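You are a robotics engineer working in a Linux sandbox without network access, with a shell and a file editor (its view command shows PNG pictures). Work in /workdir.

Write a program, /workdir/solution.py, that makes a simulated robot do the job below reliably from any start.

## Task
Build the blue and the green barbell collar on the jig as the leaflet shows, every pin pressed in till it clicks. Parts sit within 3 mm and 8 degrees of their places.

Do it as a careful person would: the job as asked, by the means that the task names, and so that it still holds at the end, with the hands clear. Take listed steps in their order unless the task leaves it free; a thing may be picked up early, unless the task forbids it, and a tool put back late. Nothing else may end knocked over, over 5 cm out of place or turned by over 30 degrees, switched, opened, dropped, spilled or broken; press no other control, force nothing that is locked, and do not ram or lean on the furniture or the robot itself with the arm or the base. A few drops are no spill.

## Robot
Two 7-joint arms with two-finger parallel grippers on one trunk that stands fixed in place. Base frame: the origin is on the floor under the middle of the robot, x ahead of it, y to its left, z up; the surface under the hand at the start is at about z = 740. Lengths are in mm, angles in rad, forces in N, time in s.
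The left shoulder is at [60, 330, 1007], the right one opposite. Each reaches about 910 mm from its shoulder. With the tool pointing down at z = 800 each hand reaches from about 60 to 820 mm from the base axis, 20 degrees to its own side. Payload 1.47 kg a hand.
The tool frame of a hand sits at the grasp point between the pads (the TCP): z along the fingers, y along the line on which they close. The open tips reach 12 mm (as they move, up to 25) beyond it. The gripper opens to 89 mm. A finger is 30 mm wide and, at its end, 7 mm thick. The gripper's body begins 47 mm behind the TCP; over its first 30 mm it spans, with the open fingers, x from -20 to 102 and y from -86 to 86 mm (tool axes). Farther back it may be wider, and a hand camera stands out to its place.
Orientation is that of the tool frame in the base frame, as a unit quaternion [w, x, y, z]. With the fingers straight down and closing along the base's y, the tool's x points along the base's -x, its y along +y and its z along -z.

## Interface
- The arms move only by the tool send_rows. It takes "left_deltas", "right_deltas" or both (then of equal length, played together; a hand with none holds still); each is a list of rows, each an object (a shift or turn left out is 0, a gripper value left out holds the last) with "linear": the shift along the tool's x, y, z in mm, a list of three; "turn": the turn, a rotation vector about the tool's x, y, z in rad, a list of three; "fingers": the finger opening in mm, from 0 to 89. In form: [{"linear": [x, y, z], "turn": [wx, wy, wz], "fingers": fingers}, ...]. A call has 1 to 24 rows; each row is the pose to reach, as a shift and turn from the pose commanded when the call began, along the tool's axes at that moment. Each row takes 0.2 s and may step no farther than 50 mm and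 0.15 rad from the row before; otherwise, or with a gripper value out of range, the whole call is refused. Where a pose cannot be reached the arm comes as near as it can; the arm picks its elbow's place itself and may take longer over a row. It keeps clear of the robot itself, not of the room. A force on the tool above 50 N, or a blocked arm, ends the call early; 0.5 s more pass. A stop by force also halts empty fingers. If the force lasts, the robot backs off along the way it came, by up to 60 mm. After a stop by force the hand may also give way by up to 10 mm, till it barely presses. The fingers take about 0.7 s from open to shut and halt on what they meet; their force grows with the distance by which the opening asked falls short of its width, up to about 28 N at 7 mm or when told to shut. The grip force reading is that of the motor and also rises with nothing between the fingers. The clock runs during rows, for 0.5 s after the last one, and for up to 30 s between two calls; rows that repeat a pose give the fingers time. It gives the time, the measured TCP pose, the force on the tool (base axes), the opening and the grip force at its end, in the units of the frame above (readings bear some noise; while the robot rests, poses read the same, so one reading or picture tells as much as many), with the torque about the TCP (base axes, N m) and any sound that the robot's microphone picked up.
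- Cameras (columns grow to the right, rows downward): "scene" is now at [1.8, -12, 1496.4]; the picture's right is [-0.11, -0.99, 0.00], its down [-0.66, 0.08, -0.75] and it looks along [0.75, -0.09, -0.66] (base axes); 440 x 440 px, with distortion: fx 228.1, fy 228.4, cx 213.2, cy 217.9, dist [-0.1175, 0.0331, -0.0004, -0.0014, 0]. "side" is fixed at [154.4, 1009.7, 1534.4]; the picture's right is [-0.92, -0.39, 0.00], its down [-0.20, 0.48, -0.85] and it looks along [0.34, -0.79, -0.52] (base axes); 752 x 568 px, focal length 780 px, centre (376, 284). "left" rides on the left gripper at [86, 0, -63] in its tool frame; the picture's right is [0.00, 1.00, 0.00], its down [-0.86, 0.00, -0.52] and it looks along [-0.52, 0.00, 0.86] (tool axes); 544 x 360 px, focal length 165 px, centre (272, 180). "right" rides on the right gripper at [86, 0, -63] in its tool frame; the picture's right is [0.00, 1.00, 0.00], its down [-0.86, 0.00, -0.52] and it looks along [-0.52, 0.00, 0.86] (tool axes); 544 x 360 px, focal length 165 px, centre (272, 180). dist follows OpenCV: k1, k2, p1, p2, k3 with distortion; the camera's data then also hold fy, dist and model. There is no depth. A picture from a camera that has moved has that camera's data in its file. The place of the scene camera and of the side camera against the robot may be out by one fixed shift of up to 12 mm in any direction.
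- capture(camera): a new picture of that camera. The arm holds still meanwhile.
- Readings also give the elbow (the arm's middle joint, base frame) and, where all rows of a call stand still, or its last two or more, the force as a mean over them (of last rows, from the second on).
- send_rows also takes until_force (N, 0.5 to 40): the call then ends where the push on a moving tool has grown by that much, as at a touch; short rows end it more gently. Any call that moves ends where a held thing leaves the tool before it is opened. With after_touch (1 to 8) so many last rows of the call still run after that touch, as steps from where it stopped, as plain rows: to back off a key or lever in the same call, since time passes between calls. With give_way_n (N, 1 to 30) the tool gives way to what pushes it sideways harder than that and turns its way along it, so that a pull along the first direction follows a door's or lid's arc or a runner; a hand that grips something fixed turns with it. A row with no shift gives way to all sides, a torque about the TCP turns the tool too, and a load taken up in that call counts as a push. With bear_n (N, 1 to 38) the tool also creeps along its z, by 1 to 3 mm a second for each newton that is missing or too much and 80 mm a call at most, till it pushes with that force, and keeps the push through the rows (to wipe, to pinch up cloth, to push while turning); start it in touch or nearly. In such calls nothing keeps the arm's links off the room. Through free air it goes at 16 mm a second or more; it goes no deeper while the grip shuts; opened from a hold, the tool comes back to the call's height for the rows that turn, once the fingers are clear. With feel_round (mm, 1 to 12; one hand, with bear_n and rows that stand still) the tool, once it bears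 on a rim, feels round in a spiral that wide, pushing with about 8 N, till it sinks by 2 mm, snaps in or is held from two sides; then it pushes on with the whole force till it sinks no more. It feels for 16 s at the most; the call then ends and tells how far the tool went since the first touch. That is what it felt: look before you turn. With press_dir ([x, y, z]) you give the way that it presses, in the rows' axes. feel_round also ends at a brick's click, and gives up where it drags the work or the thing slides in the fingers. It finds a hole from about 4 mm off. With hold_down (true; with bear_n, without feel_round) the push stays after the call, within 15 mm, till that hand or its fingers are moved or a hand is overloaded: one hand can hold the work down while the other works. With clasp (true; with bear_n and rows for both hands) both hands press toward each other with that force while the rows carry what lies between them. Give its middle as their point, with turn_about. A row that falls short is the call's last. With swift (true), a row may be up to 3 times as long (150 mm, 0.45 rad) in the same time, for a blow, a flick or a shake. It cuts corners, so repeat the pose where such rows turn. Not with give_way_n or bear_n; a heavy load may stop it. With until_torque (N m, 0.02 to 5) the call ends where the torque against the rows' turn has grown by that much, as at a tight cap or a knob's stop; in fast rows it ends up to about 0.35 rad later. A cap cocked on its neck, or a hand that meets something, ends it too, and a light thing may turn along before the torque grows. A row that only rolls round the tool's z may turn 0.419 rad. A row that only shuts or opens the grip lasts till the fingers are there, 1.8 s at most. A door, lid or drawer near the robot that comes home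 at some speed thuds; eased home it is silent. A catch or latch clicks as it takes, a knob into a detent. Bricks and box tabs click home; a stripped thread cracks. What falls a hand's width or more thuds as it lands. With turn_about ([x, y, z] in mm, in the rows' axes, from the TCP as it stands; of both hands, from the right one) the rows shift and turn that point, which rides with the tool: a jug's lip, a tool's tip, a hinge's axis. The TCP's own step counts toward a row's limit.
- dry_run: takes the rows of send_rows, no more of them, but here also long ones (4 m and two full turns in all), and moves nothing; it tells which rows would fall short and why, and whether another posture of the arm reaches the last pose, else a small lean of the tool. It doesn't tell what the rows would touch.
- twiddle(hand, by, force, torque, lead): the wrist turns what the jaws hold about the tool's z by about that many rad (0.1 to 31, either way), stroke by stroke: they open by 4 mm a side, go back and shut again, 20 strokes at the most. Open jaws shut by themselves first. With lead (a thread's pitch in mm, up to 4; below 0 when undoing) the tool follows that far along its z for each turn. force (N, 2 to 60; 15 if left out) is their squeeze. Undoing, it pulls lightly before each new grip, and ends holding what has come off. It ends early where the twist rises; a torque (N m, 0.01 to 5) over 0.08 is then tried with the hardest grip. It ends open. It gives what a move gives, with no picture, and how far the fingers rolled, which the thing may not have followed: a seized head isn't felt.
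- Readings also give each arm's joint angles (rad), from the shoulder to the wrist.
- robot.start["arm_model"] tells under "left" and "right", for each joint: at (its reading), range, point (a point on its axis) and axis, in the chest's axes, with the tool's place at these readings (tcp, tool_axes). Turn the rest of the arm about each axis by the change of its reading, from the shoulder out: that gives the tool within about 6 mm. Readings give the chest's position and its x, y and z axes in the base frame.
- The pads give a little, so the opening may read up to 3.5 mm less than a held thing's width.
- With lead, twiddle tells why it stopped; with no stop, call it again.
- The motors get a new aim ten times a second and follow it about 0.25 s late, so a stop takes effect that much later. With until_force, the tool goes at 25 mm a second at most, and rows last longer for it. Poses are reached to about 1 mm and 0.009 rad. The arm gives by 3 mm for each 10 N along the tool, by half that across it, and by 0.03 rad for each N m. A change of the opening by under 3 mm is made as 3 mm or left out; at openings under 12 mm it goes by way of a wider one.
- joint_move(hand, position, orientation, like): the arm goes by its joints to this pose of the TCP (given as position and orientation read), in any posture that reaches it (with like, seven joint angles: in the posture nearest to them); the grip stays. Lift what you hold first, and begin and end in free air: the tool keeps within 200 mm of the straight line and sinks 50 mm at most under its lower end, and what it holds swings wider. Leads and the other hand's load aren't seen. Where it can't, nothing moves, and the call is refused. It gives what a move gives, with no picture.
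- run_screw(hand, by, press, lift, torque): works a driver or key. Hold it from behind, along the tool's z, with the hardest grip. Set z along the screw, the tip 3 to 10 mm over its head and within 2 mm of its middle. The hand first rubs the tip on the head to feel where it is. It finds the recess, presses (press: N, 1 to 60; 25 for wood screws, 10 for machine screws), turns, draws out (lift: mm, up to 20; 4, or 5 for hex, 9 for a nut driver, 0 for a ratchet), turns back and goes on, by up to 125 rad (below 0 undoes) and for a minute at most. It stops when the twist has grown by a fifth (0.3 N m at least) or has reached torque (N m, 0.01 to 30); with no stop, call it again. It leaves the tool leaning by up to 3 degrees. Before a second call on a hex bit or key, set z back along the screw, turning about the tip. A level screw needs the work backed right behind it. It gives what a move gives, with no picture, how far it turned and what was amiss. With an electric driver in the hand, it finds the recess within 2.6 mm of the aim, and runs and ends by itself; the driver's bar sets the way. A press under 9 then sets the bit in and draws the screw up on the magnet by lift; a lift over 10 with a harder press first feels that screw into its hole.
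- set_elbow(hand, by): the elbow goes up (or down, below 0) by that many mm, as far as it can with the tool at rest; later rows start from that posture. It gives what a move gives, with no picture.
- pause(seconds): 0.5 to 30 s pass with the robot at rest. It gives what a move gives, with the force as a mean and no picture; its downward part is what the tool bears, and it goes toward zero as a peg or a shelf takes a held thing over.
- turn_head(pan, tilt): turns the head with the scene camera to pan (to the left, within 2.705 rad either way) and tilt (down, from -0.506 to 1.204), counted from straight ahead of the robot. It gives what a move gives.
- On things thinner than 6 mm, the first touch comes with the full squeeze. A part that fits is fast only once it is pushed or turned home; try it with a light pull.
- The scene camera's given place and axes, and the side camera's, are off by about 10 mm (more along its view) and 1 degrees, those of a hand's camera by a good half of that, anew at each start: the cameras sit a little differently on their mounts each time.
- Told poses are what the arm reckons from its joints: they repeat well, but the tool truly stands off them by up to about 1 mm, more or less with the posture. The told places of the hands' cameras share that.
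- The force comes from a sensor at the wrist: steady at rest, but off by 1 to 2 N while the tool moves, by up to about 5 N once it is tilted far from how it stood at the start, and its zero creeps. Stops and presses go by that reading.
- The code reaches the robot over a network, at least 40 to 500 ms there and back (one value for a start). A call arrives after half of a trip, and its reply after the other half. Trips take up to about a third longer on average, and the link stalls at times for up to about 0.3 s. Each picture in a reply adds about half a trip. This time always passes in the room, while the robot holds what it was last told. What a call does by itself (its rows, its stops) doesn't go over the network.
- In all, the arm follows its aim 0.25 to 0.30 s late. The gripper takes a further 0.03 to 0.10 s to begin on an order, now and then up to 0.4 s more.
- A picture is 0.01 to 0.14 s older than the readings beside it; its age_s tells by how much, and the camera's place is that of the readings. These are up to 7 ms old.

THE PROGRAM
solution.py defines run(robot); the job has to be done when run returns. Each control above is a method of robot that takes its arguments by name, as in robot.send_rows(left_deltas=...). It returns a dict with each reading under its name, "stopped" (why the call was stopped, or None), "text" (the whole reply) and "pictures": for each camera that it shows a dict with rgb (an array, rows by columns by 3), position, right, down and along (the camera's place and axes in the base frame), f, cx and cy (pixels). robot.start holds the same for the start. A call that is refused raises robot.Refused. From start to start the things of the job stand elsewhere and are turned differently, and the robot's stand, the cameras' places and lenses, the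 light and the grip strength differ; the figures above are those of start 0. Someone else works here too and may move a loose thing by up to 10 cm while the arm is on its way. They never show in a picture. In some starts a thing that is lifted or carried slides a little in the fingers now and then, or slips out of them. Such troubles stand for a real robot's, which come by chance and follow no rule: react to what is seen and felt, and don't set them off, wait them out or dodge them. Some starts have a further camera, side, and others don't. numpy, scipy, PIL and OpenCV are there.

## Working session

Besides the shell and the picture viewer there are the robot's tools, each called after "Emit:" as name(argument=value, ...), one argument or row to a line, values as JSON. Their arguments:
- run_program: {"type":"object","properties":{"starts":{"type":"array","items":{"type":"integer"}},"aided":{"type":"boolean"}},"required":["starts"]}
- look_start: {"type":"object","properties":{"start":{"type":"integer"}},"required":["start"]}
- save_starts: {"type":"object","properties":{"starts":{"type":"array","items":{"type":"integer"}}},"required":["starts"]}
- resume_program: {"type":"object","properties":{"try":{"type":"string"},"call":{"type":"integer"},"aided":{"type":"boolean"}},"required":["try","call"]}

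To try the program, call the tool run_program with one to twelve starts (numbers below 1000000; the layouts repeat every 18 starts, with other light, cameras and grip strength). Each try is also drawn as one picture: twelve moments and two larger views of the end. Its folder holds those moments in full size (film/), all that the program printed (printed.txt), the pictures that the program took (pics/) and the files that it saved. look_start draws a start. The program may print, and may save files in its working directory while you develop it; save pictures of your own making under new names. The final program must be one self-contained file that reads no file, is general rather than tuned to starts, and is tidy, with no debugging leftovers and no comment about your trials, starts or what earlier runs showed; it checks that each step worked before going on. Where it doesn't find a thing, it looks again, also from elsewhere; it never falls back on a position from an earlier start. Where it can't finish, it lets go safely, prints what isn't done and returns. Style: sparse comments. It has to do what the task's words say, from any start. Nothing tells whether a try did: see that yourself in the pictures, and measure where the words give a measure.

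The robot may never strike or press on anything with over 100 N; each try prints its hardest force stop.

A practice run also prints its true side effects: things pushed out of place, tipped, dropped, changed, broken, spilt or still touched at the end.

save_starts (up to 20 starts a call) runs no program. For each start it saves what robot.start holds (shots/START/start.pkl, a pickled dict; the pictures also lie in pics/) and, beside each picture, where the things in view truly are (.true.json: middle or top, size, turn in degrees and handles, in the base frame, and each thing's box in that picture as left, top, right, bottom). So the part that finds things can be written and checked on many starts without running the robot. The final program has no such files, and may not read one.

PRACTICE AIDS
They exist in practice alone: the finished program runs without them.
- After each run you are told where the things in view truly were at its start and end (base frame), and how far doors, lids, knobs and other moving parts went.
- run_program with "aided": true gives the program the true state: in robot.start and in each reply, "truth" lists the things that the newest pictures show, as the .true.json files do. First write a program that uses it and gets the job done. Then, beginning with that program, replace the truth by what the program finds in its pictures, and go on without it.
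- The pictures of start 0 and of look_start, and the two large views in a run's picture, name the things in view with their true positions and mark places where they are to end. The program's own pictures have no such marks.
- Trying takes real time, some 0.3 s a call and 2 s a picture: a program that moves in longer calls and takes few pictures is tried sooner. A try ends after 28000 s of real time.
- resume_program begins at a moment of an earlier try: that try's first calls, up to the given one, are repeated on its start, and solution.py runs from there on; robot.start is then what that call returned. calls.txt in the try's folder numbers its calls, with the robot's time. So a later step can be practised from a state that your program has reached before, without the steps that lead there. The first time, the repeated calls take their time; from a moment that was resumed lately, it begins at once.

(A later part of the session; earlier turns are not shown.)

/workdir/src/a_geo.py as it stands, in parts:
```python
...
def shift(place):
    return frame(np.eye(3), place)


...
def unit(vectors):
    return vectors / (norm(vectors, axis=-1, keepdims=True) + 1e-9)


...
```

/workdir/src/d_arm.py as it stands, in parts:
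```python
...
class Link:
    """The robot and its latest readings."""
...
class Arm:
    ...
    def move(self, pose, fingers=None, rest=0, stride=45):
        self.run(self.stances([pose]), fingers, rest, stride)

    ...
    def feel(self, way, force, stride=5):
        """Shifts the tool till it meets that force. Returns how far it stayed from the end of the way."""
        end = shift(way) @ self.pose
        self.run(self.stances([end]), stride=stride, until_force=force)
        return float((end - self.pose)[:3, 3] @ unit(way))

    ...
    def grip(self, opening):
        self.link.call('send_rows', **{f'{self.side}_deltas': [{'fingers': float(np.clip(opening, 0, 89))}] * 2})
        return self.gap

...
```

```bash
cd /workdir && sed -n 1,260p src/i_job.py
```

```text
# ---------------------------------------------------------------- building

# Where a pin's or a pad's tip is tried in turn, from the aim: along the fingers' faces and across them.
PROBES = {'pin': sorted(lattice(np.arange(-3, 4) * 2.3, (0, 2, -2)), key=lambda offset: norm(offset * (1, 1.5)))[:17],
          'pad': sorted(lattice((0, 1.8, -1.8, 3.6, -3.6), (0, 1, -1)), key=lambda offset: norm(offset * (1, 1.5)))[:11]}


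class Builder(Scout):
    """Takes the parts to their places."""

    def __init__(self, robot):
        super().__init__(robot)
        self.tasks, self.task, self.planner, self.misses = [], None, None, 0
        self.failures = []

    @property
    def collars(self):
        """For each collar, the tasks of its jaws and its lever."""
        return self.tasks[0:8:2], self.tasks[1:8:2]

    def relocate(self, view, thing):
        """Fits a loose thing to the view from above it."""
        bench = self.bench
        if thing.colour in KINDS:
            share, count = fit_pose(thing, [view], bench.things, (5, 4, 3, 2, 2), (3, 3, 1e-3, 1e-5, 1e-5, .1))
            there = share > .7 or share > .45 and bench.agreement(thing, [view]) > .5
        else:
            before = thing.middle
            share, count = fit_pose(thing, [view], bench.things, (4, 3, 2, 2), (1.5, 1.5, 1e-3, 1e-5, 1e-5, .04))
            LOG('   support', support(thing, [view], bench.things), thing.middle - before)
            there = support(thing, [view], bench.things)[0] > .22
        LOG('relocate', thing.kind, share, count, thing.middle, SHOW(view, [thing], 'pick'))
        if not there:
            bench.loose.remove(thing)
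            bench.hints[thing.colour] += [thing.middle] * (thing.colour not in KINDS)
        bench.refresh(view)
        if thing not in bench.loose:
            raise Setback(f'the {thing.kind} is no longer where it was')

    @staticmethod
    def descend(arm, tool, clearance=None, leeway=2):
        """Feels its way down to the pose, or on to the ground that is expected that far below it, and back up."""
        arm.settle(shift(25 * Z) @ tool, .8)
        arm.feel(-17 * Z, 4)
        if (arm.pose - tool)[2, 3] > 11:
            raise Setback('the fingers met something on the way down')
        arm.settle(shift(8 * Z) @ tool, .4)
        arm.feel(-(8 if clearance is None else 11.5 + clearance) * Z, 3, 2.5)
        LOG('   descend', (arm.pose - tool)[:3, 3])
        short = (arm.pose - tool)[2, 3]
        if short > leeway:
            raise Setback('the fingers met something on the way down')
        if clearance is not None:
            arm.move(shift((2.2 if short > 1 and leeway > 2 else max(.6, clearance)) * Z) @ arm.pose)

    def pick(self, plan, thing):
        arm, grip, bench = plan.arm, plan.grip, self.bench
        self.travel(arm, shift((25 if thing.kind == 'pin' else 45) * Z) @ thing.pose @ grip.tool, plan.opening, rest=2)
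        self.relocate(arm.look(), thing)
        tool = thing.pose @ grip.tool
        self.failures.append((arm, tool))
        if bench.relief(*[other for other in bench.loose if other.kind == 'pin']).room(tool, plan.opening) < 0:
            raise Setback('the fingers have no room')
        bench.loose.remove(thing)
        bench.hints[thing.colour].insert(0, thing.middle)
        lying_pad = thing.kind == 'pad' and grip.width > 10 and abs(thing.pose[2, 1]) > .98
        self.descend(arm, tool, .5 if thing.kind == 'pin' else 3.8 if lying_pad else None)
        arm.width = arm.grip(0)
        LOG('grip', thing.kind, 'gap', arm.width, 'width', grip.width, 'miss', (arm.pose - tool)[:3, 3], arm.read('force'))
        if lying_pad and abs(arm.width + grip.width - 32) < 2.5:  # the width tells that its other face is up
            thing.pose = thing.pose @ about(Y, np.r_[0 * X, np.pi * Z])
        elif not -4 < arm.width - grip.width < 2.5:
            arm.grip(plan.opening)
            raise Setback(f'the fingers did not get the {thing.kind}')
        bench.hints[thing.colour].pop(0)
        self.failures.pop()
        arm.load, arm.held = thing, inv(frame(tool[:3, :3], arm.pose[:3, 3])) @ thing.pose
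        arm.held[1, 3] = inv(grip.tool)[1, 3]
        arm.move(shift(20 * Z) @ arm.pose, stride=12)
        self.bring_in(arm)

    def bring_in(self, arm):
        """Takes a thing that was lifted near the table's edge farther in, so that it cannot fall off."""
        relief, points, pose, ways = self.bench.relief(), moved(arm.pose, self.outline(arm, [arm.gap])), arm.pose, [0 * X]
        for step in 10 * np.c_[polar(1, np.arange(0, 360, 15)), np.zeros(24)]:
            ways += itertools.takewhile(lambda way: relief.above(points + way) > 5 and arm.strain(shift(way) @ pose) < 2,
                                        np.outer(range(1, 13), step))
        way = max(ways, key=lambda way: min(self.bench.inset(pose[:3, 3] + way), 140) - .3 * norm(way))
        if norm(way) > 15 and arm.reaches(arm.stances([shift(way) @ pose])):
            LOG('bring in', way)
            arm.run(arm.stances([shift(way) @ pose]), stride=5, until_force=4)

    def sweep(self, sweep, thing):
        arm, bench = sweep.arm, self.bench
        self.failures.append((arm, sweep.tool))
        self.travel(arm, shift(25 * Z) @ sweep.tool, 0, sink=25)
        bench.loose.remove(thing)
        bench.hints[thing.colour].insert(0, thing.middle)
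        self.descend(arm, sweep.tool, 1.1, 5)
        left = arm.feel(sweep.way, 7)
        LOG('swept', norm(sweep.way), left, SHOW(arm.look(), [thing], 'swept'))
        self.last = bench.hints[thing.colour][0] = thing.middle + unit(sweep.way) * max(0, norm(sweep.way) - left - 9)
        arm.move(shift(35 * Z - 6 * unit(sweep.way)) @ arm.pose)

    def inspect(self, arm, task):
        """Sees where the hand is over the jig, how the thing sits in the fingers and how its base stands."""
        if not arm.holds:
            raise Setback(f'the {arm.load.kind} has slipped')
        thing, view, fits = arm.load, arm.look(), []
        thing.pose = view.tool @ arm.held
        anchored = self.bench.anchor(view, [thing])
        arm.trust(view)
        if task.base:
            r = fit_pose(task.base.thing, [view], self.bench.things + [thing], (3, 2, 2), (.7, .7, .5, .005, .005, .015))
            LOG('   base', r, task.base.thing.middle - moved(task.base.goals[0], task.base.thing.solid.middle), np.degrees(turn_of(task.base.thing.pose @ inv(task.base.goals[0]))))
        if thing.colour in KINDS:
            spread, good, slides = (2, .7, 1.5, .02, .05, .04), .75, lattice((0, 4, -4), [0], (0, 4), [0], (0, .15, -.15), [0])
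        else:
            spread, good, slides = (1, .5, 1, .01, .02, .01), .55, np.outer((0, 3, -3, 6, -6), np.r_[arm.held[:3, 2], 0 * Z])
        for slide in slides:
            guess = about(18 * Z, slide) @ arm.held

            def put(motion):
                thing.pose = view.tool @ about(18 * Z, motion) @ guess
            share, count = adjust(put, spread, [(view, thing)], self.bench.things, (5, 4, 3, 2, 2))
            fits.append((share - .05 * bool(fits), inv(view.tool) @ thing.pose))
            if fits[0][0] > good:
                break
        share, held = max(fits, key=lambda fit: fit[0])
        change, arm.held = held @ inv(arm.held), held
        thing.pose = view.tool @ held
        LOG('inspect', thing.kind, 'anchor %.2f %d' % anchored, view.slip, 'held %.2f %d' % (share, count), len(fits), moved(change, 18 * Z) - 18 * Z, np.degrees(turn_of(change)), SHOW(view, [thing, self.bench.jig] + self.bench.fitted, 'held'))

    @staticmethod
    def release(arm):
        thing, arm.load = arm.load, None
        thing.pose = arm.pose @ arm.held
        arm.grip(arm.width + 9)
        arm.feel(20 * Z, 8)
        arm.move(shift(35 * Z) @ arm.pose, rest=2)
        return thing

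    @staticmethod
    def shed(arm):
        """Lets go of a tilted part. The lower finger turns upright as it draws back, so that the part slides off it."""
        arm.load, pose = None, arm.pose
        gap, back = arm.grip(arm.width + 14), -unit(pose[:3, 2] * (1, 1, 0))
        tip = moved(pose, np.array([0, -np.sign(pose[2, 1]) * (gap / 2 + 3), fingertip(gap)]))
        arm.run(arm.stances([about(tip, np.r_[30 * back + 3 * Z, .65 * swing(pose[:3, 2], -Z)]) @ pose]), stride=5, until_force=6)
        arm.feel(12 * back + 10 * Z, 6)
        arm.move(shift(45 * Z) @ arm.pose)

    def put_down(self, arm, pose):
        """Leaves the held thing on the table in that pose, or lets it tip over from there."""
        thing, rests = arm.load, any(rest[2, :3] @ pose[2, :3] > .999 for rest in RESTS[arm.load.kind])
        self.travel(arm, shift(12 * Z) @ pose @ inv(arm.held), sink=12)
        self.last = moved(pose, thing.solid.middle)
        short = arm.feel(-(16 if rests else 12) * Z, 3, 2.5)
        LOG('put down', short, rests, SHOW(arm.look(), [Thing(thing.kind, '', pose)], 'down'))
        if rests and thing.colour in KINDS:
            self.release(arm).pose = pose
            self.bench.loose.append(thing)
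            return
        self.bench.hints[thing.colour].insert(0, self.last)
        if rests or abs(arm.pose[2, 1]) < .4:
            self.release(arm)
        else:
            arm.move(shift(1.5 * Z) @ arm.pose)
            self.shed(arm)

    @staticmethod
    def lower(arm, goal, force):
        """Brings the held thing down to the pose, feeling its way. Returns by how much it stays above."""
        arm.feel((goal @ inv(arm.held) - arm.pose)[:3, 3], force, 3.5)
        return (arm.pose @ arm.held - goal)[2, 3]

    def seat(self, arm, task, goal):
        """Sets a jaw or a lever on its pegs or its lug."""
        hover = shift(task.aside + task.hover * Z) @ goal
        self.travel(arm, hover @ inv(arm.held), rest=2, sink=task.hover)
        self.inspect(arm, task)
        arm.settle(hover @ inv(arm.held))
        if self.lower(arm, shift(task.aside + 9 * Z) @ goal, 4) > 2:
            raise Setback('it met something on the way down')
        arm.settle(shift(9 * Z) @ goal @ inv(arm.held))
        above = self.lower(arm, shift(-3 * Z) @ goal, 5) - 3
        LOG('seat', above, (inv(goal) @ arm.pose @ arm.held)[:3, 3], arm.read('force'))
        if above > 2.5:
            raise Setback('it does not go down into its place')
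        thing = self.release(arm)
        view = arm.look()
        self.bench.anchor(view, [thing])
        thing.pose = goal
        share, count = fit_pose(thing, [view], self.bench.things, (4, 3, 2, 2), (2, 2, 1, .02, .02, .05))
        LOG('placed', share, count, thing.offset(goal), thing.middle - moved(goal, thing.solid.middle), np.degrees(turn_of(inv(goal) @ thing.pose)), SHOW(view, [thing], 'placed'))
        self.last = thing.middle
        if share < .55 or thing.offset(goal) > 3.5:
            self.bench.hints[thing.colour].insert(0, self.last)
            raise Setback('it does not sit right')
        self.accept(task, thing)

    def accept(self, task, thing):
        self.bench.fitted.append(thing)
        task.thing, task.done = thing, True

    def probe(self, arm, task, goal):
        """Tries the aim and then the places around it till the held pin or pad goes in."""
        across = unit(arm.pose[:3, 1] * (1, 1, 0))
        along, entry, height = np.cross(across, Z), task.hover - 6, task.hover
        for offset in PROBES[task.kind]:
            aim = shift(task.aside + offset @ np.array([along, across])) @ goal
            arm.settle(shift(height * Z) @ aim @ inv(arm.held))
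            proud = task.proud + self.lower(arm, shift(task.proud * Z) @ aim, 5)
            LOG('probe', offset, proud, (inv(goal) @ arm.pose @ arm.held)[:3, 3], arm.read('force'))
            if not arm.holds:
                raise Setback(f'the {task.kind} has slipped')
            if proud < entry - 6.5 and (proud > task.proud + 1 or norm(offset) < 2.5):
                return
            height = max(proud, entry) + 2.5
            arm.move(shift((height - proud) * Z) @ arm.pose, stride=8)
        raise Setback('it does not find its way in')

    def start(self, arm, task, goal):
        """Starts a pin in its hole or a pad in its dovetail."""
        self.travel(arm, shift(task.aside + task.hover * Z) @ goal @ inv(arm.held), rest=2, sink=task.hover - task.proud)
        self.inspect(arm, task)
        self.probe(arm, task, task.true_to_base(goal))
        task.thing = self.release(arm)
        self.bench.fitted.append(task.thing)

    def fingertips_to(self, points, yaws, thing, high):
        """Brings the shut fingertips of the handier arm that high over the first of the points on the thing."""
        relief, options = self.bench.relief(thing), []
        for arm, yaw, lean in itertools.product(self.arms, yaws, rad([0, 5, 10, 16])):
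            tip = turn(lean * unit(np.cross(points[0] - arm.shoulder, Z))) @ turn(rad(yaw) * Z) @ DOWN
            lift = np.minimum((15, 7), thing.solid.high[0]) @ abs(tip[2, :2])
            poses = [shift(point + lift * Z) @ tip @ shift(-fingertip(0) * Z) for point in points]
            if all(relief.above(moved(pose, BODY)) > 6 for pose in poses):
                here, there = arm.stances(poses[:1])
                cost = effort(arm, poses[0], high + 15) + shunned(arm, poses[0], self.failures) + 8 * lean
                options.append((cost + arm.waits + abs(there[5] - here[5]) / 5, arm, poses[0]))
        for cost, arm, pose in sorted(options, key=lambda option: option[0])[:8]:
            if cost < np.inf and self.can_reach(arm, [shift(high * Z) @ pose], [arm.gap, 0], high):
                self.travel(arm, shift(high * Z) @ pose, 0)
                arm.settle(shift(high * Z) @ pose, .6)
                return arm, pose
            self.failures.append((arm, pose))
        raise Setback('no arm reaches there')

    def press(self, task):
        """Pushes the started pin or pad home with the shut fingertips."""
        thing, goal = task.thing, task.true_to_base(task.goals[0])
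        top = moved(goal, np.array([0, thing.kind == 'pad', thing.solid.high[2]]))
        high = moved(thing.pose, thing.solid.hull)[:, 2].max() - top[2] + 8
        yaws = range(0, 360, 15) if thing.kind == 'pin' else bearing(goal[:3, 0]) + np.array([0, 180])
        arm, pose = self.fingertips_to([top], yaws, thing, high)
        clicks = self.link.clicks
        arm.feel(-(high + 6) * Z, 3)
```

```bash
cd /workdir && sed -n 261,500p src/i_job.py; cat dev/log.py dev/fault.py dev/lg.sh dev/sum.sh dev/res.sh; ls runs | tail -22
```

```text
        proud = (arm.pose - pose)[2, 3]
        LOG('touch', (arm.pose - pose)[:3, 3])
        there = proud > -4
        if there and (thing.kind == 'pin' or proud > 0):
            proud -= arm.press(proud + 3, 40 if thing.kind == 'pin' or proud > 1.5 else 12)
        arm.move(shift(30 * Z) @ arm.pose)
        thing.pose = shift(max(proud, 0) * Z) @ goal
        LOG('pressed', proud, self.link.clicks - clicks)
        if not there or thing.kind == 'pad' and not self.pad_shows(arm, task):
            self.bench.fitted.remove(thing)
            self.last, task.thing = top, None
            self.drops.append(top)
            raise Setback(f'the {thing.kind} is not where it was put')
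        task.done = self.link.clicks > clicks or thing.kind == 'pad' and proud < 1.5
        if not task.done:
            raise Setback('it does not go home')

    def pad_shows(self, arm, task):
        """Whether the pad covers the jaw's inside, as seen from across the collar."""
        target = moved(task.goals[0], np.array([0, -48, TOP]))
        yaw = arm.sign * (np.degrees(stance_of(arm.pose)[5]) - bearing(target - arm.shoulder))
        views = self.look_at(arm, target, 110, yaw, 0)
        if not views:
            raise Setback('the pad cannot be seen')
        self.bench.anchor(views[0], [])
        wall = views[0].sample(task.thing, self.bench.things, task.base.colour)
        LOG('pad shows', wall.mean(), len(wall), SHOW(views[0], [task.thing], 'pad'))
        return wall.sum() < .7 * len(wall)

    def survey_collar(self, tasks):
        """Fits a collar's jaws and lever to two views of it. Returns how far each stands from its place."""
        bench, centre = self.bench, tasks[0].goals[0][:3, 3] + 30 * Z
        arm = self.nearest_arm(centre)
        views = [view for yaw in (60, 160) for view in self.look_at(arm, centre, 135, yaw, 0)]
        for view in views:
            bench.anchor(view, [])
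        offs = []
        for task in tasks:
            thing = task.thing
            share, _ = fit_pose(thing, views, bench.things, (6, 4, 3, 2, 2), (2, 2, 1, .01, .01, .1))
            offs.append(thing.offset(task.goals[0]) if share > .5 else np.inf)
            LOG('collar', task.name, share, offs[-1], thing.middle - moved(task.goals[0], thing.solid.middle), np.degrees(turn_of(inv(task.goals[0]) @ thing.pose)))
        LOG(SHOW(views[0], [task.thing for task in tasks] + bench.fitted, 'collar'))
        return offs

    def close_lever(self, task):
        """Swings a pinned lever back onto its post by its handle."""
        out = np.r_[unit(HANDLE[3] - HANDLE[2]), 0]
        spot = np.r_[HANDLE[2], 7] + 6 * out + 11.5 * np.cross(Z, out)
        start, end = moved(task.thing.pose, spot + 5 * np.cross(Z, out)), moved(task.goals[0], spot)
        yaws = bearing(task.goals[0][:3, :3] @ out) + np.array([0, 180])
        arm, pose = self.fingertips_to([start, end], yaws, task.thing, 22)
        if arm.feel(-22 * Z, 3) > 4:
            raise Setback('the fingers met something beside the lever')
        way = (end - arm.pose[:3, 3]) * (1, 1, 0)
        left = arm.feel(way, 2, 1.5)
        LOG('close lever', way, left)
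        arm.move(shift(-3 * unit(way)) @ arm.pose)
        arm.move(shift(45 * Z) @ arm.pose)

    def check_seats(self):
        """Looks at the parts that sit on the jig without pins; one that has been knocked has to be fitted anew."""
        for collar in self.collars:
            tasks = [task for task in collar if task.done]
            if not tasks or any(task.thing and task.base in collar for task in self.tasks):
                continue
            for task, off in zip(tasks, self.survey_collar(tasks)):
                if off > 4.5:
                    self.bench.fitted.remove(task.thing)
                    self.bench.hints[task.colour].append(task.thing.middle)
                    task.thing, task.done = None, False

    def finish(self):
        """Checks both collars; a lever that has swung out on its pin is closed."""
        for tasks in self.collars:
            offs = self.survey_collar(tasks)
            for _ in range(4):
                if 2.5 < offs[-1] < np.inf:
                    try:
                        self.close_lever(tasks[-1])
                    except Setback:
                        self.recover()
                    offs = self.survey_collar(tasks)
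            for task, off in zip(tasks, offs):
                task.done = off < 6
        if not all(task.done for task in self.tasks):
            raise Deadlock('not every part is seen in its place')

    def recover(self):
        """Gets the hands clear, and looks for a thing that has slipped from the fingers."""
        for arm in self.arms:
            lost = None if arm.holds else arm.load
            if lost:
                LOG('LOST', arm.load.kind, arm.pose[:3, 3], arm.gap, SHOW(arm.look(), [arm.load], 'lost'))
                self.last, arm.load = arm.pose[:3, 3], None
                self.drops += [self.last] * (lost.kind == 'pin')
            if arm.pose[2, 3] < self.bench.table + 110:
                with contextlib.suppress(Setback):
                    arm.feel(35 * Z, 15)
            if lost:
                self.search(self.task, 0)
            if lost and lost.colour in KINDS:
                self.nearest_part(self.task, lambda place: True)
                self.check_seats()

    def choose(self, planner, misses):
        """The best plan that the arm can follow, or a sweep if that serves better."""
        task, thing = planner.task, planner.thing
        for _ in range(16):
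            plan = planner.plan(misses)
            hardship = 9 + 14 * turns_needed(thing.kind, -thing.pose[2, :3]) + 8 * (thing.colour in KINDS)
            sweep = planner.sweep() if plan is None or plan.cost > hardship else None
            if sweep and (plan is None or sweep.cost + hardship - 9 < plan.cost):
                plan, tools = sweep, [sweep.tool, shift(sweep.way) @ sweep.tool]
            elif plan:
                tools = [thing.pose @ plan.grip.tool, shift(task.proud * plan.final * Z) @ plan.goal @ plan.grip.tool]
            else:
                break
            arm, above = plan.arm, [shift(40 * Z) @ tool for tool in tools]
            if not self.can_reach(arm, above[:1], [arm.gap], 40):
                self.failures.append((arm, tools[0]))
            elif not self.can_reach(arm, above, [arm.gap], 40):
                self.failures.append((arm, tools[0] if plan is sweep else plan.goal @ plan.grip.tool))
            else:
                return plan
        self.tries += [thing.middle] * 2
        raise Setback('no grip reaches its part')

    def fetch(self, task, thing, misses):
        """Takes the thing up, or else pushes it to where it can be taken."""
        self.last, self.misses, self.looks, self.planner = thing.middle, misses, [], None
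        self.tries.append(thing.middle)
        if not task.base and thing.offset(task.goals[0]) < 3.5:
            self.bench.loose.remove(thing)
            self.accept(task, thing)
            return
        self.planner = Planner(self.bench, self.arms, task, thing, self.failures)
        plan = self.choose(self.planner, misses)
        if isinstance(plan, Sweep):
            LOG('SWEEP', plan.arm.side, plan.cost, plan.way, 'lean', np.degrees(np.arccos(-plan.tool[2, 2])))
            self.sweep(plan, thing)
        else:
            LOG('PLAN', task.name, plan.arm.side, plan.cost, plan.final, 'opening', plan.opening, 'lean', np.degrees(np.arccos(-(thing.pose @ plan.grip.tool)[2, 2])), np.degrees(np.arccos(-(plan.goal @ plan.grip.tool)[2, 2])))
            self.pick(plan, thing)

    def deliver(self, arm, task):
        """Takes the held part to its goal, or else to a place where it can be gripped anew."""
        plan = self.planner.deliver(arm, self.misses)
        if plan is None:
            raise Deadlock('there is no place for its part')
        LOG('deliver', plan.cost, plan.final)
        try:
            if not plan.final:
                self.put_down(arm, plan.goal)
            elif task.base:
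                self.start(arm, task, plan.goal)
            else:
                self.seat(arm, task, plan.goal)
        except OutOfReach:
            self.failures.append((arm, plan.goal @ plan.grip.tool))
        except Setback:
            self.misses += 1
            raise

    def step(self, task, clearing=False):
        """One step towards fitting the task's part, or towards clearing such parts from behind the jig."""
        if task is not self.task:
            self.task, self.last, self.failures, self.tries = task, None, [], []
        carrier = [arm for arm in self.arms if arm.load]
        try:
            if task.thing:
                self.press(task)
            elif carrier:
                self.deliver(carrier[0], task)
            elif self.misses > 1 and not clearing:
                self.misses = 0
                self.check_seats()
            elif not clearing:
                self.fetch(task, self.find(task), 0)
            elif thing := self.nearest_part(task, lambda place: self.bench.behind_jig(place) and count_near(place, self.tries, 8) < 8):
                self.fetch(task, thing, np.inf)
            else:
                return False
        except Setback as setback:
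            LOG('SETBACK', setback)
            self.recover()
        return True

    def carry_out(self, tasks):
        while task := next((task for task in tasks if not task.done), None):
            task.steps += 1
            if task.steps > 45:
                raise Deadlock('it went wrong too often')
            self.step(task)

    def build(self):
        self.prepare()
        self.tasks = list_tasks(self.bench.jig)
        parts, first_pin = self.tasks[:8], self.tasks[8]
        for count in range(30):  # once the collars stand, the hand has no room behind them
            if count > 24 and not any(arm.load for arm in self.arms) or not self.step(first_pin, clearing=True):
                break
        self.carry_out(parts)
        self.check_seats()
        self.carry_out(parts)
        self.search(first_pin, 1)
        self.carry_out(self.tasks)
        self.finish()

    def withdraw(self):
        """Sets down whatever is still held, and takes both hands clear."""
        for arm in self.arms if self.bench else []:
            with contextlib.suppress(Setback):
                plan = arm.holds and self.planner.deliver(arm, np.inf)
                if plan:
                    self.put_down(arm, plan.goal)
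            with contextlib.suppress(Setback):
                if arm.holds:
                    arm.feel((self.bench.table - arm.pose[2, 3]) * Z, 3)
                    self.release(arm)
            with contextlib.suppress(Setback):
                self.park(arm)


def run(robot):
    builder = Builder(robot)
    try:
        builder.build()
    except (Setback, Deadlock) as trouble:
        LOG(traceback.format_exc())
        left = ', '.join(task.name for task in builder.tasks if not task.done) or 'the check of both collars'
        print(f'Stopped: {trouble}. Not done: {left if builder.tasks else "everything"}.')
    builder.withdraw()
import pickle, time, traceback
np.set_printoptions(suppress=True, linewidth=200, precision=1)
import resource; _rec = open('views.pkl', 'wb'); _log = open('log.txt', 'w'); _t0 = time.time(); _shots = []; _links = []; _shows = []; _builders = []
def LOG(*a):
    __import__('builtins').print('%4.0f #%d' % (_links[-1].readings['clock'] if _links else 0, _links[-1].count if _links else 0), *[round(float(x), 2) if isinstance(x, (float, np.floating)) else x for x in a], file=_log, flush=True)
def SHOW(view, things, tag):
    _shows.append((view.number, view.slip.copy(), [(t.kind, t.colour, t.pose.copy()) for t in things], tag)); return 'S%d' % (len(_shows) - 1)
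_li, _lc = Link.__init__, Link.call
def _init(self, robot): _li(self, robot); _links.append(self); self.count = 0
def _call(self, control, **k):
    self.count += 1; r = _lc(self, control, **k)
    extra = [l for l in r['text'].splitlines() if not l.startswith(('left_', 'right_', 'clock', 'chest', 'head pan')) and 'as was asked' not in l and 'joints allow' not in l and l.strip()]
    if extra: LOG('   >', ' | '.join(extra)[:300])
    return r
Link.__init__, Link.call = _init, _call
_ar = Arm.reaches
def _reaches(self, chain): self.link.count += 1; return _ar(self, chain)
Arm.reaches = _reaches
_vi = View.__init__
def _view(self, arm, picture, gap):
    _vi(self, arm, picture, gap); self.number = len(_shots); _shots.append(_rec.tell()); pickle.dump((arm.side, picture, gap), _rec); _rec.flush()
    if self.number > 1: arm.link.count += 1
View.__init__ = _view
_bi = Builder.__init__
def _binit(self, robot): _bi(self, robot); _builders.append(self)
Builder.__init__ = _binit
_run = run
def run(robot):
    try: _run(robot)
    except Exception as e:
        LOG(traceback.format_exc()); print('FAILED', repr(e)[:100])
    LOG('END real', time.time() - _t0, 'rss', _rss()); _dump()
def _rss(): return resource.getrusage(resource.RUSAGE_SELF).ru_maxrss // 1024
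def _dump():
    b = _builders[-1]
    out = {'arms': {a.side: (a.mount, a.offset) for a in b.arms}, 'things': [(t.kind, t.colour, t.pose) for t in b.bench.things], 'shows': _shows}
    pickle.dump(({k: v for k, v in (_starts[0] if _starts else b.link.robot.start).items() if k != 'pictures'}, _shots, out), open('shots.pkl', 'wb'))
def _plain(t): return t and (t.kind, t.colour, t.pose.copy())
def _state(b):
    n = b.bench; r = {k: v for k, v in b.link.readings.items() if k != 'pictures'}; s = {k: v for k, v in _starts[0].items() if k != 'pictures'}
    return dict(start=s, readings=r, count=b.link.count, arms=[(a.mount, a.offset, a.bias, a.skews) for a in b.arms], jig=n.jig.pose, rack=n.rack.pose, leaflet=_plain(n.leaflet),
                loose=[_plain(t) for t in n.loose], hints=dict(n.hints), tasks=[(_plain(t.thing), t.done) for t in b.tasks])
_starts = []; print = lambda *a: (LOG('PRINT', *a), __import__('builtins').print(str(a[0])[:90])); _co = Builder.step; _states = {}; _now = [None]
def _step(self, task, clearing=False):
    if not _starts: _starts.append(self.link.robot.start)
    k = -1 if clearing else self.tasks.index(task)
    if k != _now[0]:
        _now[0] = k; _states.setdefault(k, pickle.dumps(_state(self))); pickle.dump(_states, open('states.pkl', 'wb')); LOG('TASK', k, task.name, 'real %.0f' % (time.time() - _t0), 'rss', _rss())
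    _dump()
    return _co(self, task, clearing)
Builder.step = _step
_hit = set(); _rng = []; _deliver = Builder.deliver; _find = Builder.carry_out
def _faulty(self, arm, task):
    if not _rng:
        _rng.append(np.random.default_rng(int(abs(self.bench.jig.pose[:3, 3].sum()) * 1000)))
        _rng.append(_rng[0].random() < .45); LOG('FAULTS on parts' if _rng[1] else 'FAULTS on pins and pads')
    rng = _rng[0]; first = task.name not in _hit; _hit.add(task.name)
    chance = (.45 if _rng[1] else 0) if not task.base else (.15 if _rng[1] else .5)
    if first and rng.random() < chance:
        plan = self.planner.deliver(arm, self.misses); pose = shift(task.hover * Z) @ plan.goal @ inv(arm.held)
        if self.can_reach(arm, [pose], [arm.gap]):
            way = self.way_through(arm, [pose], [arm.gap]); share = rng.uniform(0, .92)
            self.follow(arm, way[:2] + [way[1] + (way[-2] - way[1]) * share], None, 0)
            LOG('INJECT', task.name, round(share, 2), moved(inv(self.bench.jig.pose), arm.pose[:3, 3]))
            arm.grip(arm.width + 22); arm.grip(0)
            raise Setback('injected')
    return _deliver(self, arm, task)
Builder.deliver = _faulty
def _skipping(self, tasks):
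    while True:
        try: return _find(self, tasks)
        except Deadlock as e:
            task = next(t for t in tasks if not t.done)
            if not task.base or any(a.load for a in self.arms): raise
            LOG('SKIP', task.name, e); task.done = True
Builder.carry_out = _skipping
#!/bin/bash
# lg.sh RUN [from-time] [to-time] : the log without the routine lines
awk -v a=${2:-0} -v b=${3:-99999} '{ if ($1+0>=a && $1+0<=b && $2 ~ /^#/) print }' /workdir/runs/$1*/log.txt | grep -v "${X:-  push\|mount\|patch.*(\|   support\|   descend}" | sed 's/np.float64//g; s/  */ /g; s/\[ /[/g; s/ \]/]/g; s/array//g' | cut -c1-${W:-170}
#!/bin/bash
for d in /workdir/runs/$1_*; do f=$d/log.txt; echo "$(basename $d) setb $(grep -c SETBACK $f) lost $(grep -c LOST $f) sweep $(grep -c SWEEP $f) clicks $(grep -c 'pressed .* 1$' $f) $(grep 'END real' $f | cut -c1-60) $(grep PRINT $f | cut -c1-100)"; done
#!/bin/bash
# res.sh RUN k : build a program that resumes at task k of that run; prints the call
cd /workdir; d=$(ls -d /workdir/runs/$1* | head -1); echo "$d $2" > dev/resume.txt; python dev/build.py dev/log.py dev/resume.py $3; basename $d; grep "TASK $2 " $d/log.txt | head -1
020_start8
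020_start9
021_start12
021_start13
021_start14
021_start15
021_start16
021_start17
021_start3
021_start5
021_start6
021_start9
022_start14
022_start15
022_start17
022_start19
022_start20
022_start22
022_start25
022_start26
022_start29
022_start9
```

```bash
cd /workdir && W=150 dev/lg.sh 022_start22 700 1200 | grep -v "patch\|worth" | head -70
```

```text
 703 #393 clump [634.6 338.3 755.4] 56746.17
 703 #393 clump [592.3 360. 745.1] 1224.92
 731 #407 clump [632.4 340.3 755.3] 51902.97
 731 #407 resting 0.71 [633.9 338.9 753.9] [0.9 -0.4 -0.] S22
 751 #416 collar hinge jaw of the blue collar 0.91 0.48 [-0. -0.1 0.4] [0.1 -0.1 0.1]
 751 #416 collar catch jaw of the blue collar 0.87 0.75 [0.2 -0.2 0.1] [0.6 -0. -0.3]
 751 #416 S23
 774 #427 collar hinge jaw of the green collar 0.87 0.71 [0.1 -0.2 0.5] [0.1 -0.2 -0.]
 774 #427 collar catch jaw of the green collar 0.88 0.66 [-0.1 0.3 0.4] [0.2 -0.3 -0.2]
 774 #427 S24
 787 #433 PLAN lever jaw of the blue collar left 12.96 False opening 55.5 lean 13.98 65.0
 794 #437 relocate lever jaw 0.76 225 [633.7 339.2 753.9] S25
 808 #445 grip lever jaw gap 40.0 width 39.5 miss [-0.4 0. 1.] [-0.3 -0.6 -0.3]
 809 #447 bring in [-23.3 -86.9 0.]
 815 #448 deliver 11.39 False
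 825 #454 put down -0.2 False S26
 834 #460 dry 7 [-0.8 1. 1.3 1.7 2. -0.9 -1.9] left hand would fall short: row 4, 5, 6, 7 (row 4: joint 7 at its end (1 is at the shoulder); short by 
 838 #461 > left hand out of reach, approached as far as the arm can: row 11 (row 11: joint 6, 7 at its end (1 is at the shoulder); short by 17.0 mm a
 867 #474 clump [645.1 265.6 754.3] 52005.4
 867 #474 resting 0.56 [645.4 267.4 753.4] [0.9 -0.4 0.] S27
 867 #474 leaning 0.59 [645.5 267. 753.1] [0.9 -0.4 0.] S28
 867 #476 PLAN lever jaw of the blue collar left 11.46 False opening 55.5 lean 46.02 60.0
 881 #480 relocate lever jaw 0.99 217 [645.3 266.6 753.4] S29
 891 #485 grip lever jaw gap 40.0 width 39.5 miss [0.2 -0.4 0.3] [2.9 -1.5 2.6]
 892 #486 deliver 10.57 False
 910 #494 put down 0.3 False S30
 956 #514 clump [636.8 246.8 754.4] 51500.38
 956 #514 resting 0.51 [637.2 248.7 753.6] [0.9 -0.4 0.] S31
 956 #514 leaning 0.52 [637.1 248.8 753.6] [0.9 -0.4 0.] S32
 956 #514 leaning 0.52 [637.1 248.8 753.6] [0.9 -0.4 0.] S33
 956 #516 PLAN lever jaw of the blue collar left 11.45 False opening 55.5 lean 46.02 60.0
 977 #520 relocate lever jaw 0.99 217 [636.7 248.3 753.6] S34
 991 #528 grip lever jaw gap 40.0 width 39.5 miss [-0.1 0.1 -0.2] [2.8 -1.3 1.3]
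 993 #529 deliver 10.55 False
1011 #537 put down -0.2 False S35
1057 #557 clump [643.5 220.8 754.1] 54781.37
1083 #570 clump [642.3 221.9 753.9] 50059.04
1083 #570 resting 0.57 [642.2 224.2 753.9] [0.9 -0.4 0.] S36
1083 #570 leaning 0.58 [642.2 224.2 753.9] [0.9 -0.4 0.] S37
1083 #572 PLAN lever jaw of the blue collar left 11.51 False opening 55.5 lean 46.02 60.0
1099 #576 relocate lever jaw 0.98 217 [642.3 223.8 753.9] S38
1109 #581 grip lever jaw gap 40.0 width 39.5 miss [-0.3 -0.1 -0.2] [2.5 -1.6 1.4]
1110 #582 deliver 10.61 False
1128 #590 put down 0.5 False S39
1174 #610 clump [639.4 226.3 754.4] 52736.92
```

```bash
cd /workdir && cat dev/show.py dev/vs.py dev/lib.py dev/m1.py dev/plans.py | head -150
```

```text
# python dev/show.py RUNDIR sel [crop] ; sel = comma list of S numbers, ranges a-b or tags
exec(open('/workdir/dev/lib.py').read())
d=glob.glob('/workdir/runs/'+sys.argv[1]+'*')[0]; b,V,out=load_run(d); S=out['shows']; crop=int(sys.argv[3]) if len(sys.argv)>3 else 400; zoom=float(sys.argv[4]) if len(sys.argv)>4 else 2; ks=[]
for w in sys.argv[2].split(','):
    ks+=[k for k,s in enumerate(S) if s[3]==w] if w.isalpha() else list(range(int(w.split('-')[0]),int(w.split('-')[-1])+1))
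ims=[]
for k in ks:
    n,slip,T,tag=S[k]; v=V[n]; v.slip=slip; T=[Thing(*t) for t in T]
    im=overlay(v,T if not os.environ.get('BARE') else [],zoom,crop or None,at=T[0].middle).copy(); cv2.putText(im,'S%d %s %s'%(k,tag,T[0].kind),(3,14),0,.5,(255,0,255),1); ims.append(im)
sheet(ims,max(1,min(len(ims),1600//ims[0].shape[1])),'/workdir/v/a.png')
# python dev/vs.py RUN S<k>|n count [zoom] : consecutive views
exec(open('/workdir/dev/lib.py').read())
b,V,out=load_run(glob.glob('/workdir/runs/'+sys.argv[1]+'*')[0]); a=sys.argv[2]; n=out['shows'][int(a[1:])][0] if a[0]=='S' else int(a); z=float(sys.argv[4]) if len(sys.argv)>4 else 1
ims=[]
for k in range(n,n+int(sys.argv[3])):
    im=cv2.resize(en(V[k].image),None,fx=z,fy=z,interpolation=cv2.INTER_CUBIC).copy(); cv2.putText(im,str(k),(3,14),0,.5,(255,0,255),1); ims.append(im)
sheet(ims,max(1,min(len(ims),1700//ims[0].shape[1])),'/workdir/v/a.png')
# offline access to the program's parts
import sys,pickle,glob,time,os
sys.path.insert(0,'/workdir/dev')
from rect import sheet,en
for _f in sorted(glob.glob('/workdir/src/[a-z]_*.py')): exec(compile(open(_f).read(),_f,'exec'))
np.set_printoptions(suppress=True,linewidth=200,precision=2)
class FakeRobot:
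    def __init__(s,start): s.start=start
def start_of(n): return pickle.load(open(f'/workdir/shots/{n}/start.pkl','rb'))
def truth_of(n):
    import json
    out={}
    for f in glob.glob(f'/workdir/shots/{n}/pics/*.true.json'):
        for t in json.load(open(f))['things']: out[(t['name'],tuple(t['centre']))]=t
    return list(out.values())
def overlay(v,things,k=3,crop=None,mask=False,scene=None,at=None):
    im=cv2.resize(en(v.image),None,fx=k,fy=k,interpolation=cv2.INTER_CUBIC); al=[]
    if mask:
        for c in cv2.findContours(cv2.resize(v.gripper_mask(),None,fx=k,fy=k,interpolation=cv2.INTER_NEAREST),cv2.RETR_LIST,cv2.CHAIN_APPROX_NONE)[0]: cv2.polylines(im,[c],True,(0,255,255),1)
    for t in things:
        P,uv,n=v.trace(t,things if scene is None else scene,2)
        if len(P)==0: continue
        d,w=v.find_steps(uv,n,2)
        for p,dd,ww in zip(uv,d,w):
            a=(p+.5)*k-.5; al.append(a)
            cv2.circle(im,tuple(np.round(a*8).astype(int)),7,(255,255,0) if ww>0 and abs(dd)<.7 else (255,0,0),-1,cv2.LINE_AA,3)
    if crop:
        c=(np.mean(al,0) if at is None and al else v.project(np.array(at if at is not None else things[0].middle,float))*k).astype(int); x=int(np.clip(c[0]-crop//2,0,im.shape[1]-crop)); y=int(np.clip(c[1]-crop//2,0,im.shape[0]-crop)); im=im[y:y+crop,x:x+crop]
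    return im
def load_cal(n):
    d,m,J,R=pickle.load(open('/workdir/dev/cal.pkl','rb'))[n]
    st,shots=pickle.load(open(d+'/shots.pkl','rb')); L=Link(FakeRobot(st)); arms={h:Arm(L,h) for h in ('left','right')}
    for h in arms: arms[h].mount=m[h]
    V=[]
    for tag,h,pic,gap in shots: v=View(arms[h],pic,gap); v.tag=tag; V.append(v)
    jig=Thing('jig','',J); rack=Thing('rack','wood',R)
    for h in arms:
        W=[v for v in V if v.arm.side==h]
        def put(x):
            for v in W: v.slip=x.copy()
        adjust(put,[2,2,2],[(v,t) for v in W if v.tag=='cal' for t in (jig,rack)],[jig,rack],(4,2))
    V0=[View(arms[h],st['pictures'][h],89) for h in arms]
    return st,arms,V,V0,jig,rack
def plane(v,T,x0,x1,y0,y1,s):
    g=lattice(np.arange(y1,y0,-1/s),np.arange(x0,x1,1/s),[0])[:,[1,0,2]]; n=len(np.arange(y1,y0,-1/s))
    return en(cv2.remap(v.image,np.float32(v.project(moved(T,g))).reshape(n,-1,2),None,cv2.INTER_CUBIC))

def LOG(*a): print(*[round(float(x),2) if isinstance(x,(float,np.floating)) else x for x in a])
OFF={'hinge jaw':(0,25.5),'catch jaw':(-23.7,-12.7),'lever jaw':(23.7,-12.7),'lever':(-18,-36),'pin':(0,0)}
def bench_of(n):
    if n in (0,):
        st,shots,out=pickle.load(open(f'/workdir/runs/008_start{n}/shots.pkl','rb')); L=Link(FakeRobot(st)); arms={h:Arm(L,h) for h in ('left','right')}
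        V=[View(arms[h],p,g) for h,p,g in shots]
        for h in arms:
            arms[h].mount=out[h]['mount']; arms[h].offset=(out['left']['jig']-out[h]['jig'])[:3,3]
        b=Bench(out['left']['jig']); b.rack.pose=out['left']['rack']; return b,V
    st,arms,V,V0,jig,rack=load_cal(n); b=Bench(jig.pose); b.rack.pose=rack.pose
    return b,V0+V

def full_bench(n):
    b,V=bench_of(n); lp,ps=pickle.load(open('/workdir/dev/parts.pkl','rb'))[n]
    b.leaflet=Thing('leaflet','',lp); b.loose=[Thing(*p) for p in ps]+[Thing('pad','black',b.rack.pose@shift(((k-2.5)*PITCH,-.6,0))) for k in range(6)]
    return b,V
def load_run(d):
    st,shots,out=pickle.load(open(d+'/shots.pkl','rb')); L=Link(FakeRobot(st)); arms={h:Arm(L,h) for h in ('left','right')}
    for h in arms: arms[h].mount,arms[h].offset=out['arms'][h]
    class Lazy(dict):
        def __missing__(s,k):
            r=shots[k]
            if isinstance(r,int): f=open(d+'/views.pkl','rb'); f.seek(r); r=pickle.load(f)
            h,p,g=r; s[k]=View(arms[h],p,g); return s[k]
    T=[Thing(*t) for t in out['things']]; b=Bench(T[0].pose); b.rack=T[1]; b.leaflet=T[2]; b.leaflet.colour='motley'; b.loose=T[3:]
    return b,Lazy(),out
exec(open('/workdir/dev/lib.py').read())
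import re,io
SHOW=lambda *a:''
def quiet(f,*a):
    with contextlib.redirect_stdout(io.StringIO()) as s: r=f(*a)
    return r,s.getvalue().replace('np.float64','')
ims=[]
for d in sorted(glob.glob('/workdir/runs/020_*')):
    if not os.path.exists(d+'/shots.pkl') or d.split('start')[1] not in sys.argv[1].split(','): continue
    b,V,out=load_run(d); S=out['shows']; last=-1
    states=pickle.load(open(d+'/states.pkl','rb')); cur=None; seen=[]
    for l in open(d+'/log.txt'):
        m=re.search(r' TASK (-?\d+)',l)
        if m:
            st=pickle.loads(states[int(m[1])]); b.loose=[Thing(*t) for t in st['loose'] if t[0]!='pin']; b.fitted=[Thing(*t) for t,_ in st['tasks'] if t]
        m=re.match(r'.*#\d+ pin \[(.*?)\] \[(.*?)\] \[(.*)\] S(\d+)',l)
        if not m: continue
        n=S[int(m[4])][0]
        if n==last: continue
        last=n; w=max(float(x) for x in re.findall(r'\((-?[\d.]+)\)',m[2])); spot=np.array(m[1].split(),float); old=Thing(*S[int(m[4])][2][0])
        if count_near(spot,seen,5)>1: continue
        seen.append(spot)
        t=time.process_time(); (w2,pin),txt=quiet(b.identify_pin,[V[n],V[n+1]],spot,True)
        print(d[-2:],'S'+m[4],'old %.2f new %.2f'%(w,w2),'d %.1f'%norm(pin.middle-old.middle) if pin else None,'z %.0f'%(pin.middle[2]-b.table) if pin else '','t %.1f'%(time.process_time()-t), flush=True)
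        V.clear()
import time; t0=time.time()
exec(open('/workdir/dev/lib.py').read())
LF=[(50.7,112.8,-3),(-55.7,121.3,0),(0,122,0),(0,122,0),(0,122,0),(-73.6,69.8,-1.3),(-98.5,84.3,2),(0,122,0),(0,125,0),(0,122,0),(12,101,0),(0,122,0),(0,124,0),(0,122,0),(35,121,0),(-60,125,0),(57,125,0),(0,122,0)]
def truth_bench(n):
    st=start_of(n); L=Link(FakeRobot(st)); arms=[Arm(L,h) for h in ('left','right')]
    T=truth_of(n); pads=np.array([t['centre'] for t in T if t['name']=='rubber pad']); J=flat(pads[:,0].mean()+188,pads[:,1].mean(),748.2,-np.pi/2)
    b=Bench(J); b.leaflet=Thing('leaflet','',J@flat(LF[n][0],LF[n][1],-PLATE,rad(LF[n][2]))@b.LEAN)
    b.loose=[Thing('pad','black',b.rack.pose@shift(((k-2.5)*PITCH,-.6,0))) for k in range(6)]
    for t in T:
        k=t['name'].replace('locking ','')
        if k in JAWS+('lever',): b.loose.append(Thing(k,'red' if k=='lever' else 'blue' if t['centre'][1]>J[1,3] else 'green',flat(*t['centre'][:2],740,rad(t.get('yaw',t.get('turn'))))@shift(-np.r_[OFF[k],0])))
    return b,arms
if __name__=='__main__':
  for n in range(18):
    b,arms=truth_bench(n); out=[]; t0=time.time()
    for task in list_tasks(b.jig):
        if task.kind=='pin': b.fitted.append(Thing('pin','steel',task.goals[0])); continue
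        th=min((t for t in b.loose if t.kind==task.kind and t.colour==task.colour),key=lambda t:norm(t.middle-task.goals[0][:3,3])); s=''
        for k in range(3):
            P=Planner(b,arms,task,th,[]); p=P.plan()
            if not p: s+='NONE(%d,%d)'%(len(list(P.picks())),len(P.fittings)); break
            s+='%s%.0f'%(p.arm.side[0].upper() if p.final else p.arm.side[0],p.cost); th.pose=p.goal
            if p.final: break
        th.pose=task.goals[0]; b.loose.remove(th); b.fitted.append(th); out.append(s)
    print(n,' '.join(out),'t%.0f'%(time.time()-t0))
```

```bash
cd /workdir && python dev/show.py 022_start22 26,29,30,31,35,39 500 2 && ls runs/022_start22 runs/022_start22/film && sed -n 490,500p runs/022_start22/calls.txt | cut -c1-200
```

```text
runs/022_start22:
calls.txt
film
film.png
log.txt
pics
printed.txt
shots.pkl
solution.py
states.pkl
views.pkl

runs/022_start22/film:
00_0s.png
01_77s.png
02_170s.png
03_418s.png
04_721s.png
05_989s.png
06_1355s.png
07_1860s.png
08_2412s.png
09_2972s.png
10_3473s.png
11_3889s.png
490 905.5 s send_rows
491 906.7 s send_rows
492 908.2 s send_rows
493 910.2 s send_rows
494 910.7 s capture
495 912.1 s send_rows
496 913.8 s send_rows
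497 919.2 s send_rows
498 924.6 s send_rows
499 926.8 s send_rows
500 928.7 s send_rows
```

View /workdir/v/a.png

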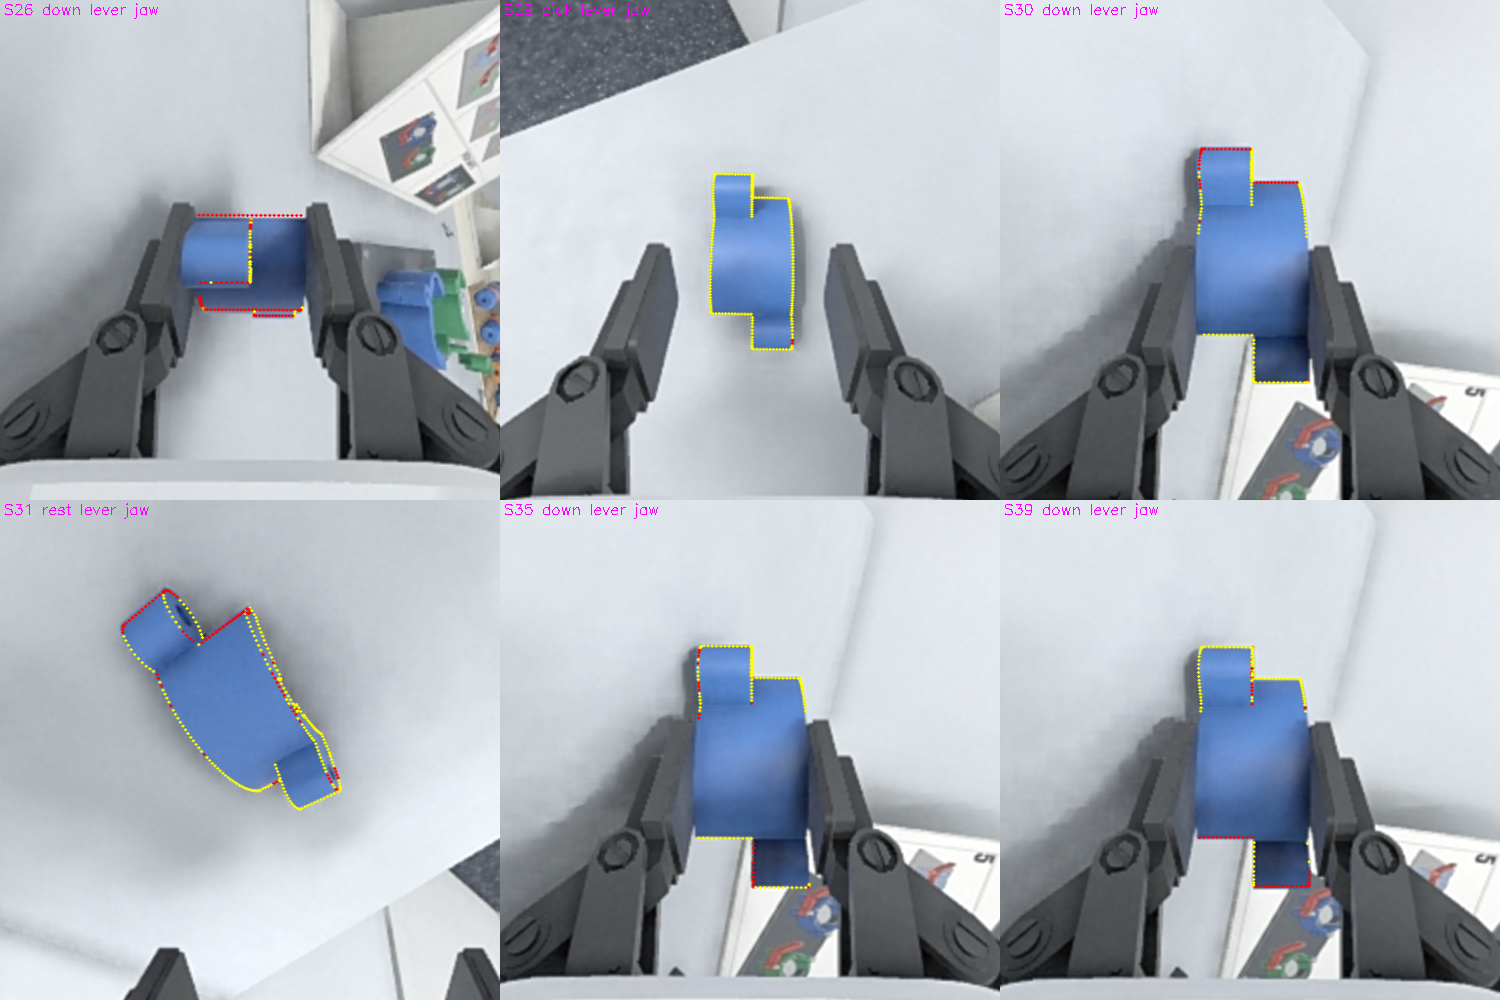

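```bash
cd /workdir && cat dev/build.py dev/resume.py && cat > dev/x1.py <<'E'
def run(robot):
    link = Link(robot); arm = Arm(link, 'left'); arm.width = arm.gap; ims = []
    def snap():
        p = robot.capture(camera='left')['pictures']['left']['rgb']; ims.append(np.array(p)[60:330, 130:414])
    snap(); arm.move(shift(1.5 * Z) @ arm.pose)
    pose = arm.pose; gap, back = arm.grip(arm.width + 14), -unit(pose[:3, 2] * (1, 1, 0)); snap()
    for k in range(6):
        arm.feel(10 * back, 6); snap()
    arm.move(shift(45 * Z) @ arm.pose); snap()
    while len(ims) % 5: ims.append(0 * ims[0])
    cv2.imwrite('/workdir/v/a.png' if False else 'steps.png', np.vstack([np.hstack(ims[k:k + 5]) for k in range(0, len(ims), 5)])[..., ::-1])
def LOG(*a): pass
E
python dev/build.py dev/x1.py
```

```text
# python dev/build.py [extra dev files...]  -> solution.py
import sys,glob
s=''.join(open(f).read() for f in sorted(glob.glob('/workdir/src/[a-z]_*.py')))
for f in sys.argv[1:]: s+='\n\n'+open(f).read()
open('/workdir/solution.py','w').write(s); compile(s,'solution.py','exec'); print(len(s.splitlines()),'lines')
_path, _k = open('/workdir/dev/resume.txt').read().split(); _k = int(_k)
_st = pickle.loads(pickle.load(open(_path + '/states.pkl', 'rb'))[_k])
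class _Robot:
    def __init__(s, robot): s.robot, s.start = robot, _st['start']
    def __getattr__(s, name): return getattr(s.robot, name)
def _prepare(self):
    _starts.append(_st['start']); self.link.readings, self.link.count = _st['readings'], _st['count']; _shots.extend([None, None])
    for a, v in zip(self.arms, _st['arms']): a.mount, a.offset, a.bias, a.skews = v
    b = self.bench = Bench(_st['jig']); b.rack.pose = _st['rack']; b.leaflet = _st['leaflet'] and Thing(*_st['leaflet']); b.loose = [Thing(*t) for t in _st['loose']]; b.hints.update(_st['hints'])
_lt = list_tasks
def list_tasks(jig):
    tasks = _lt(jig)
    for t, (thing, done) in zip(tasks, _st['tasks']):
        t.thing, t.done = thing and Thing(*thing), done
        if thing: _builders[-1].bench.fitted.append(t.thing)
    return tasks
_se, _cs, _sp = Builder.search, Builder.check_seats, Builder.step
def _fresh(self): return self.link.count == _st['count']
def _search(self, task, round_):
    if not (_fresh(self) and _k >= 8 and self.task is None): _se(self, task, round_)
def _check(self):
    if not (_fresh(self) and _k >= 8): _cs(self)
def _step2(self, task, clearing=False): return False if clearing and _k >= 0 else _sp(self, task, clearing)
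Builder.prepare, Builder.search, Builder.check_seats, Builder.step = _prepare, _search, _check, _step2
_run2 = run
def run(robot): _run2(_Robot(robot))
2259 lines
```

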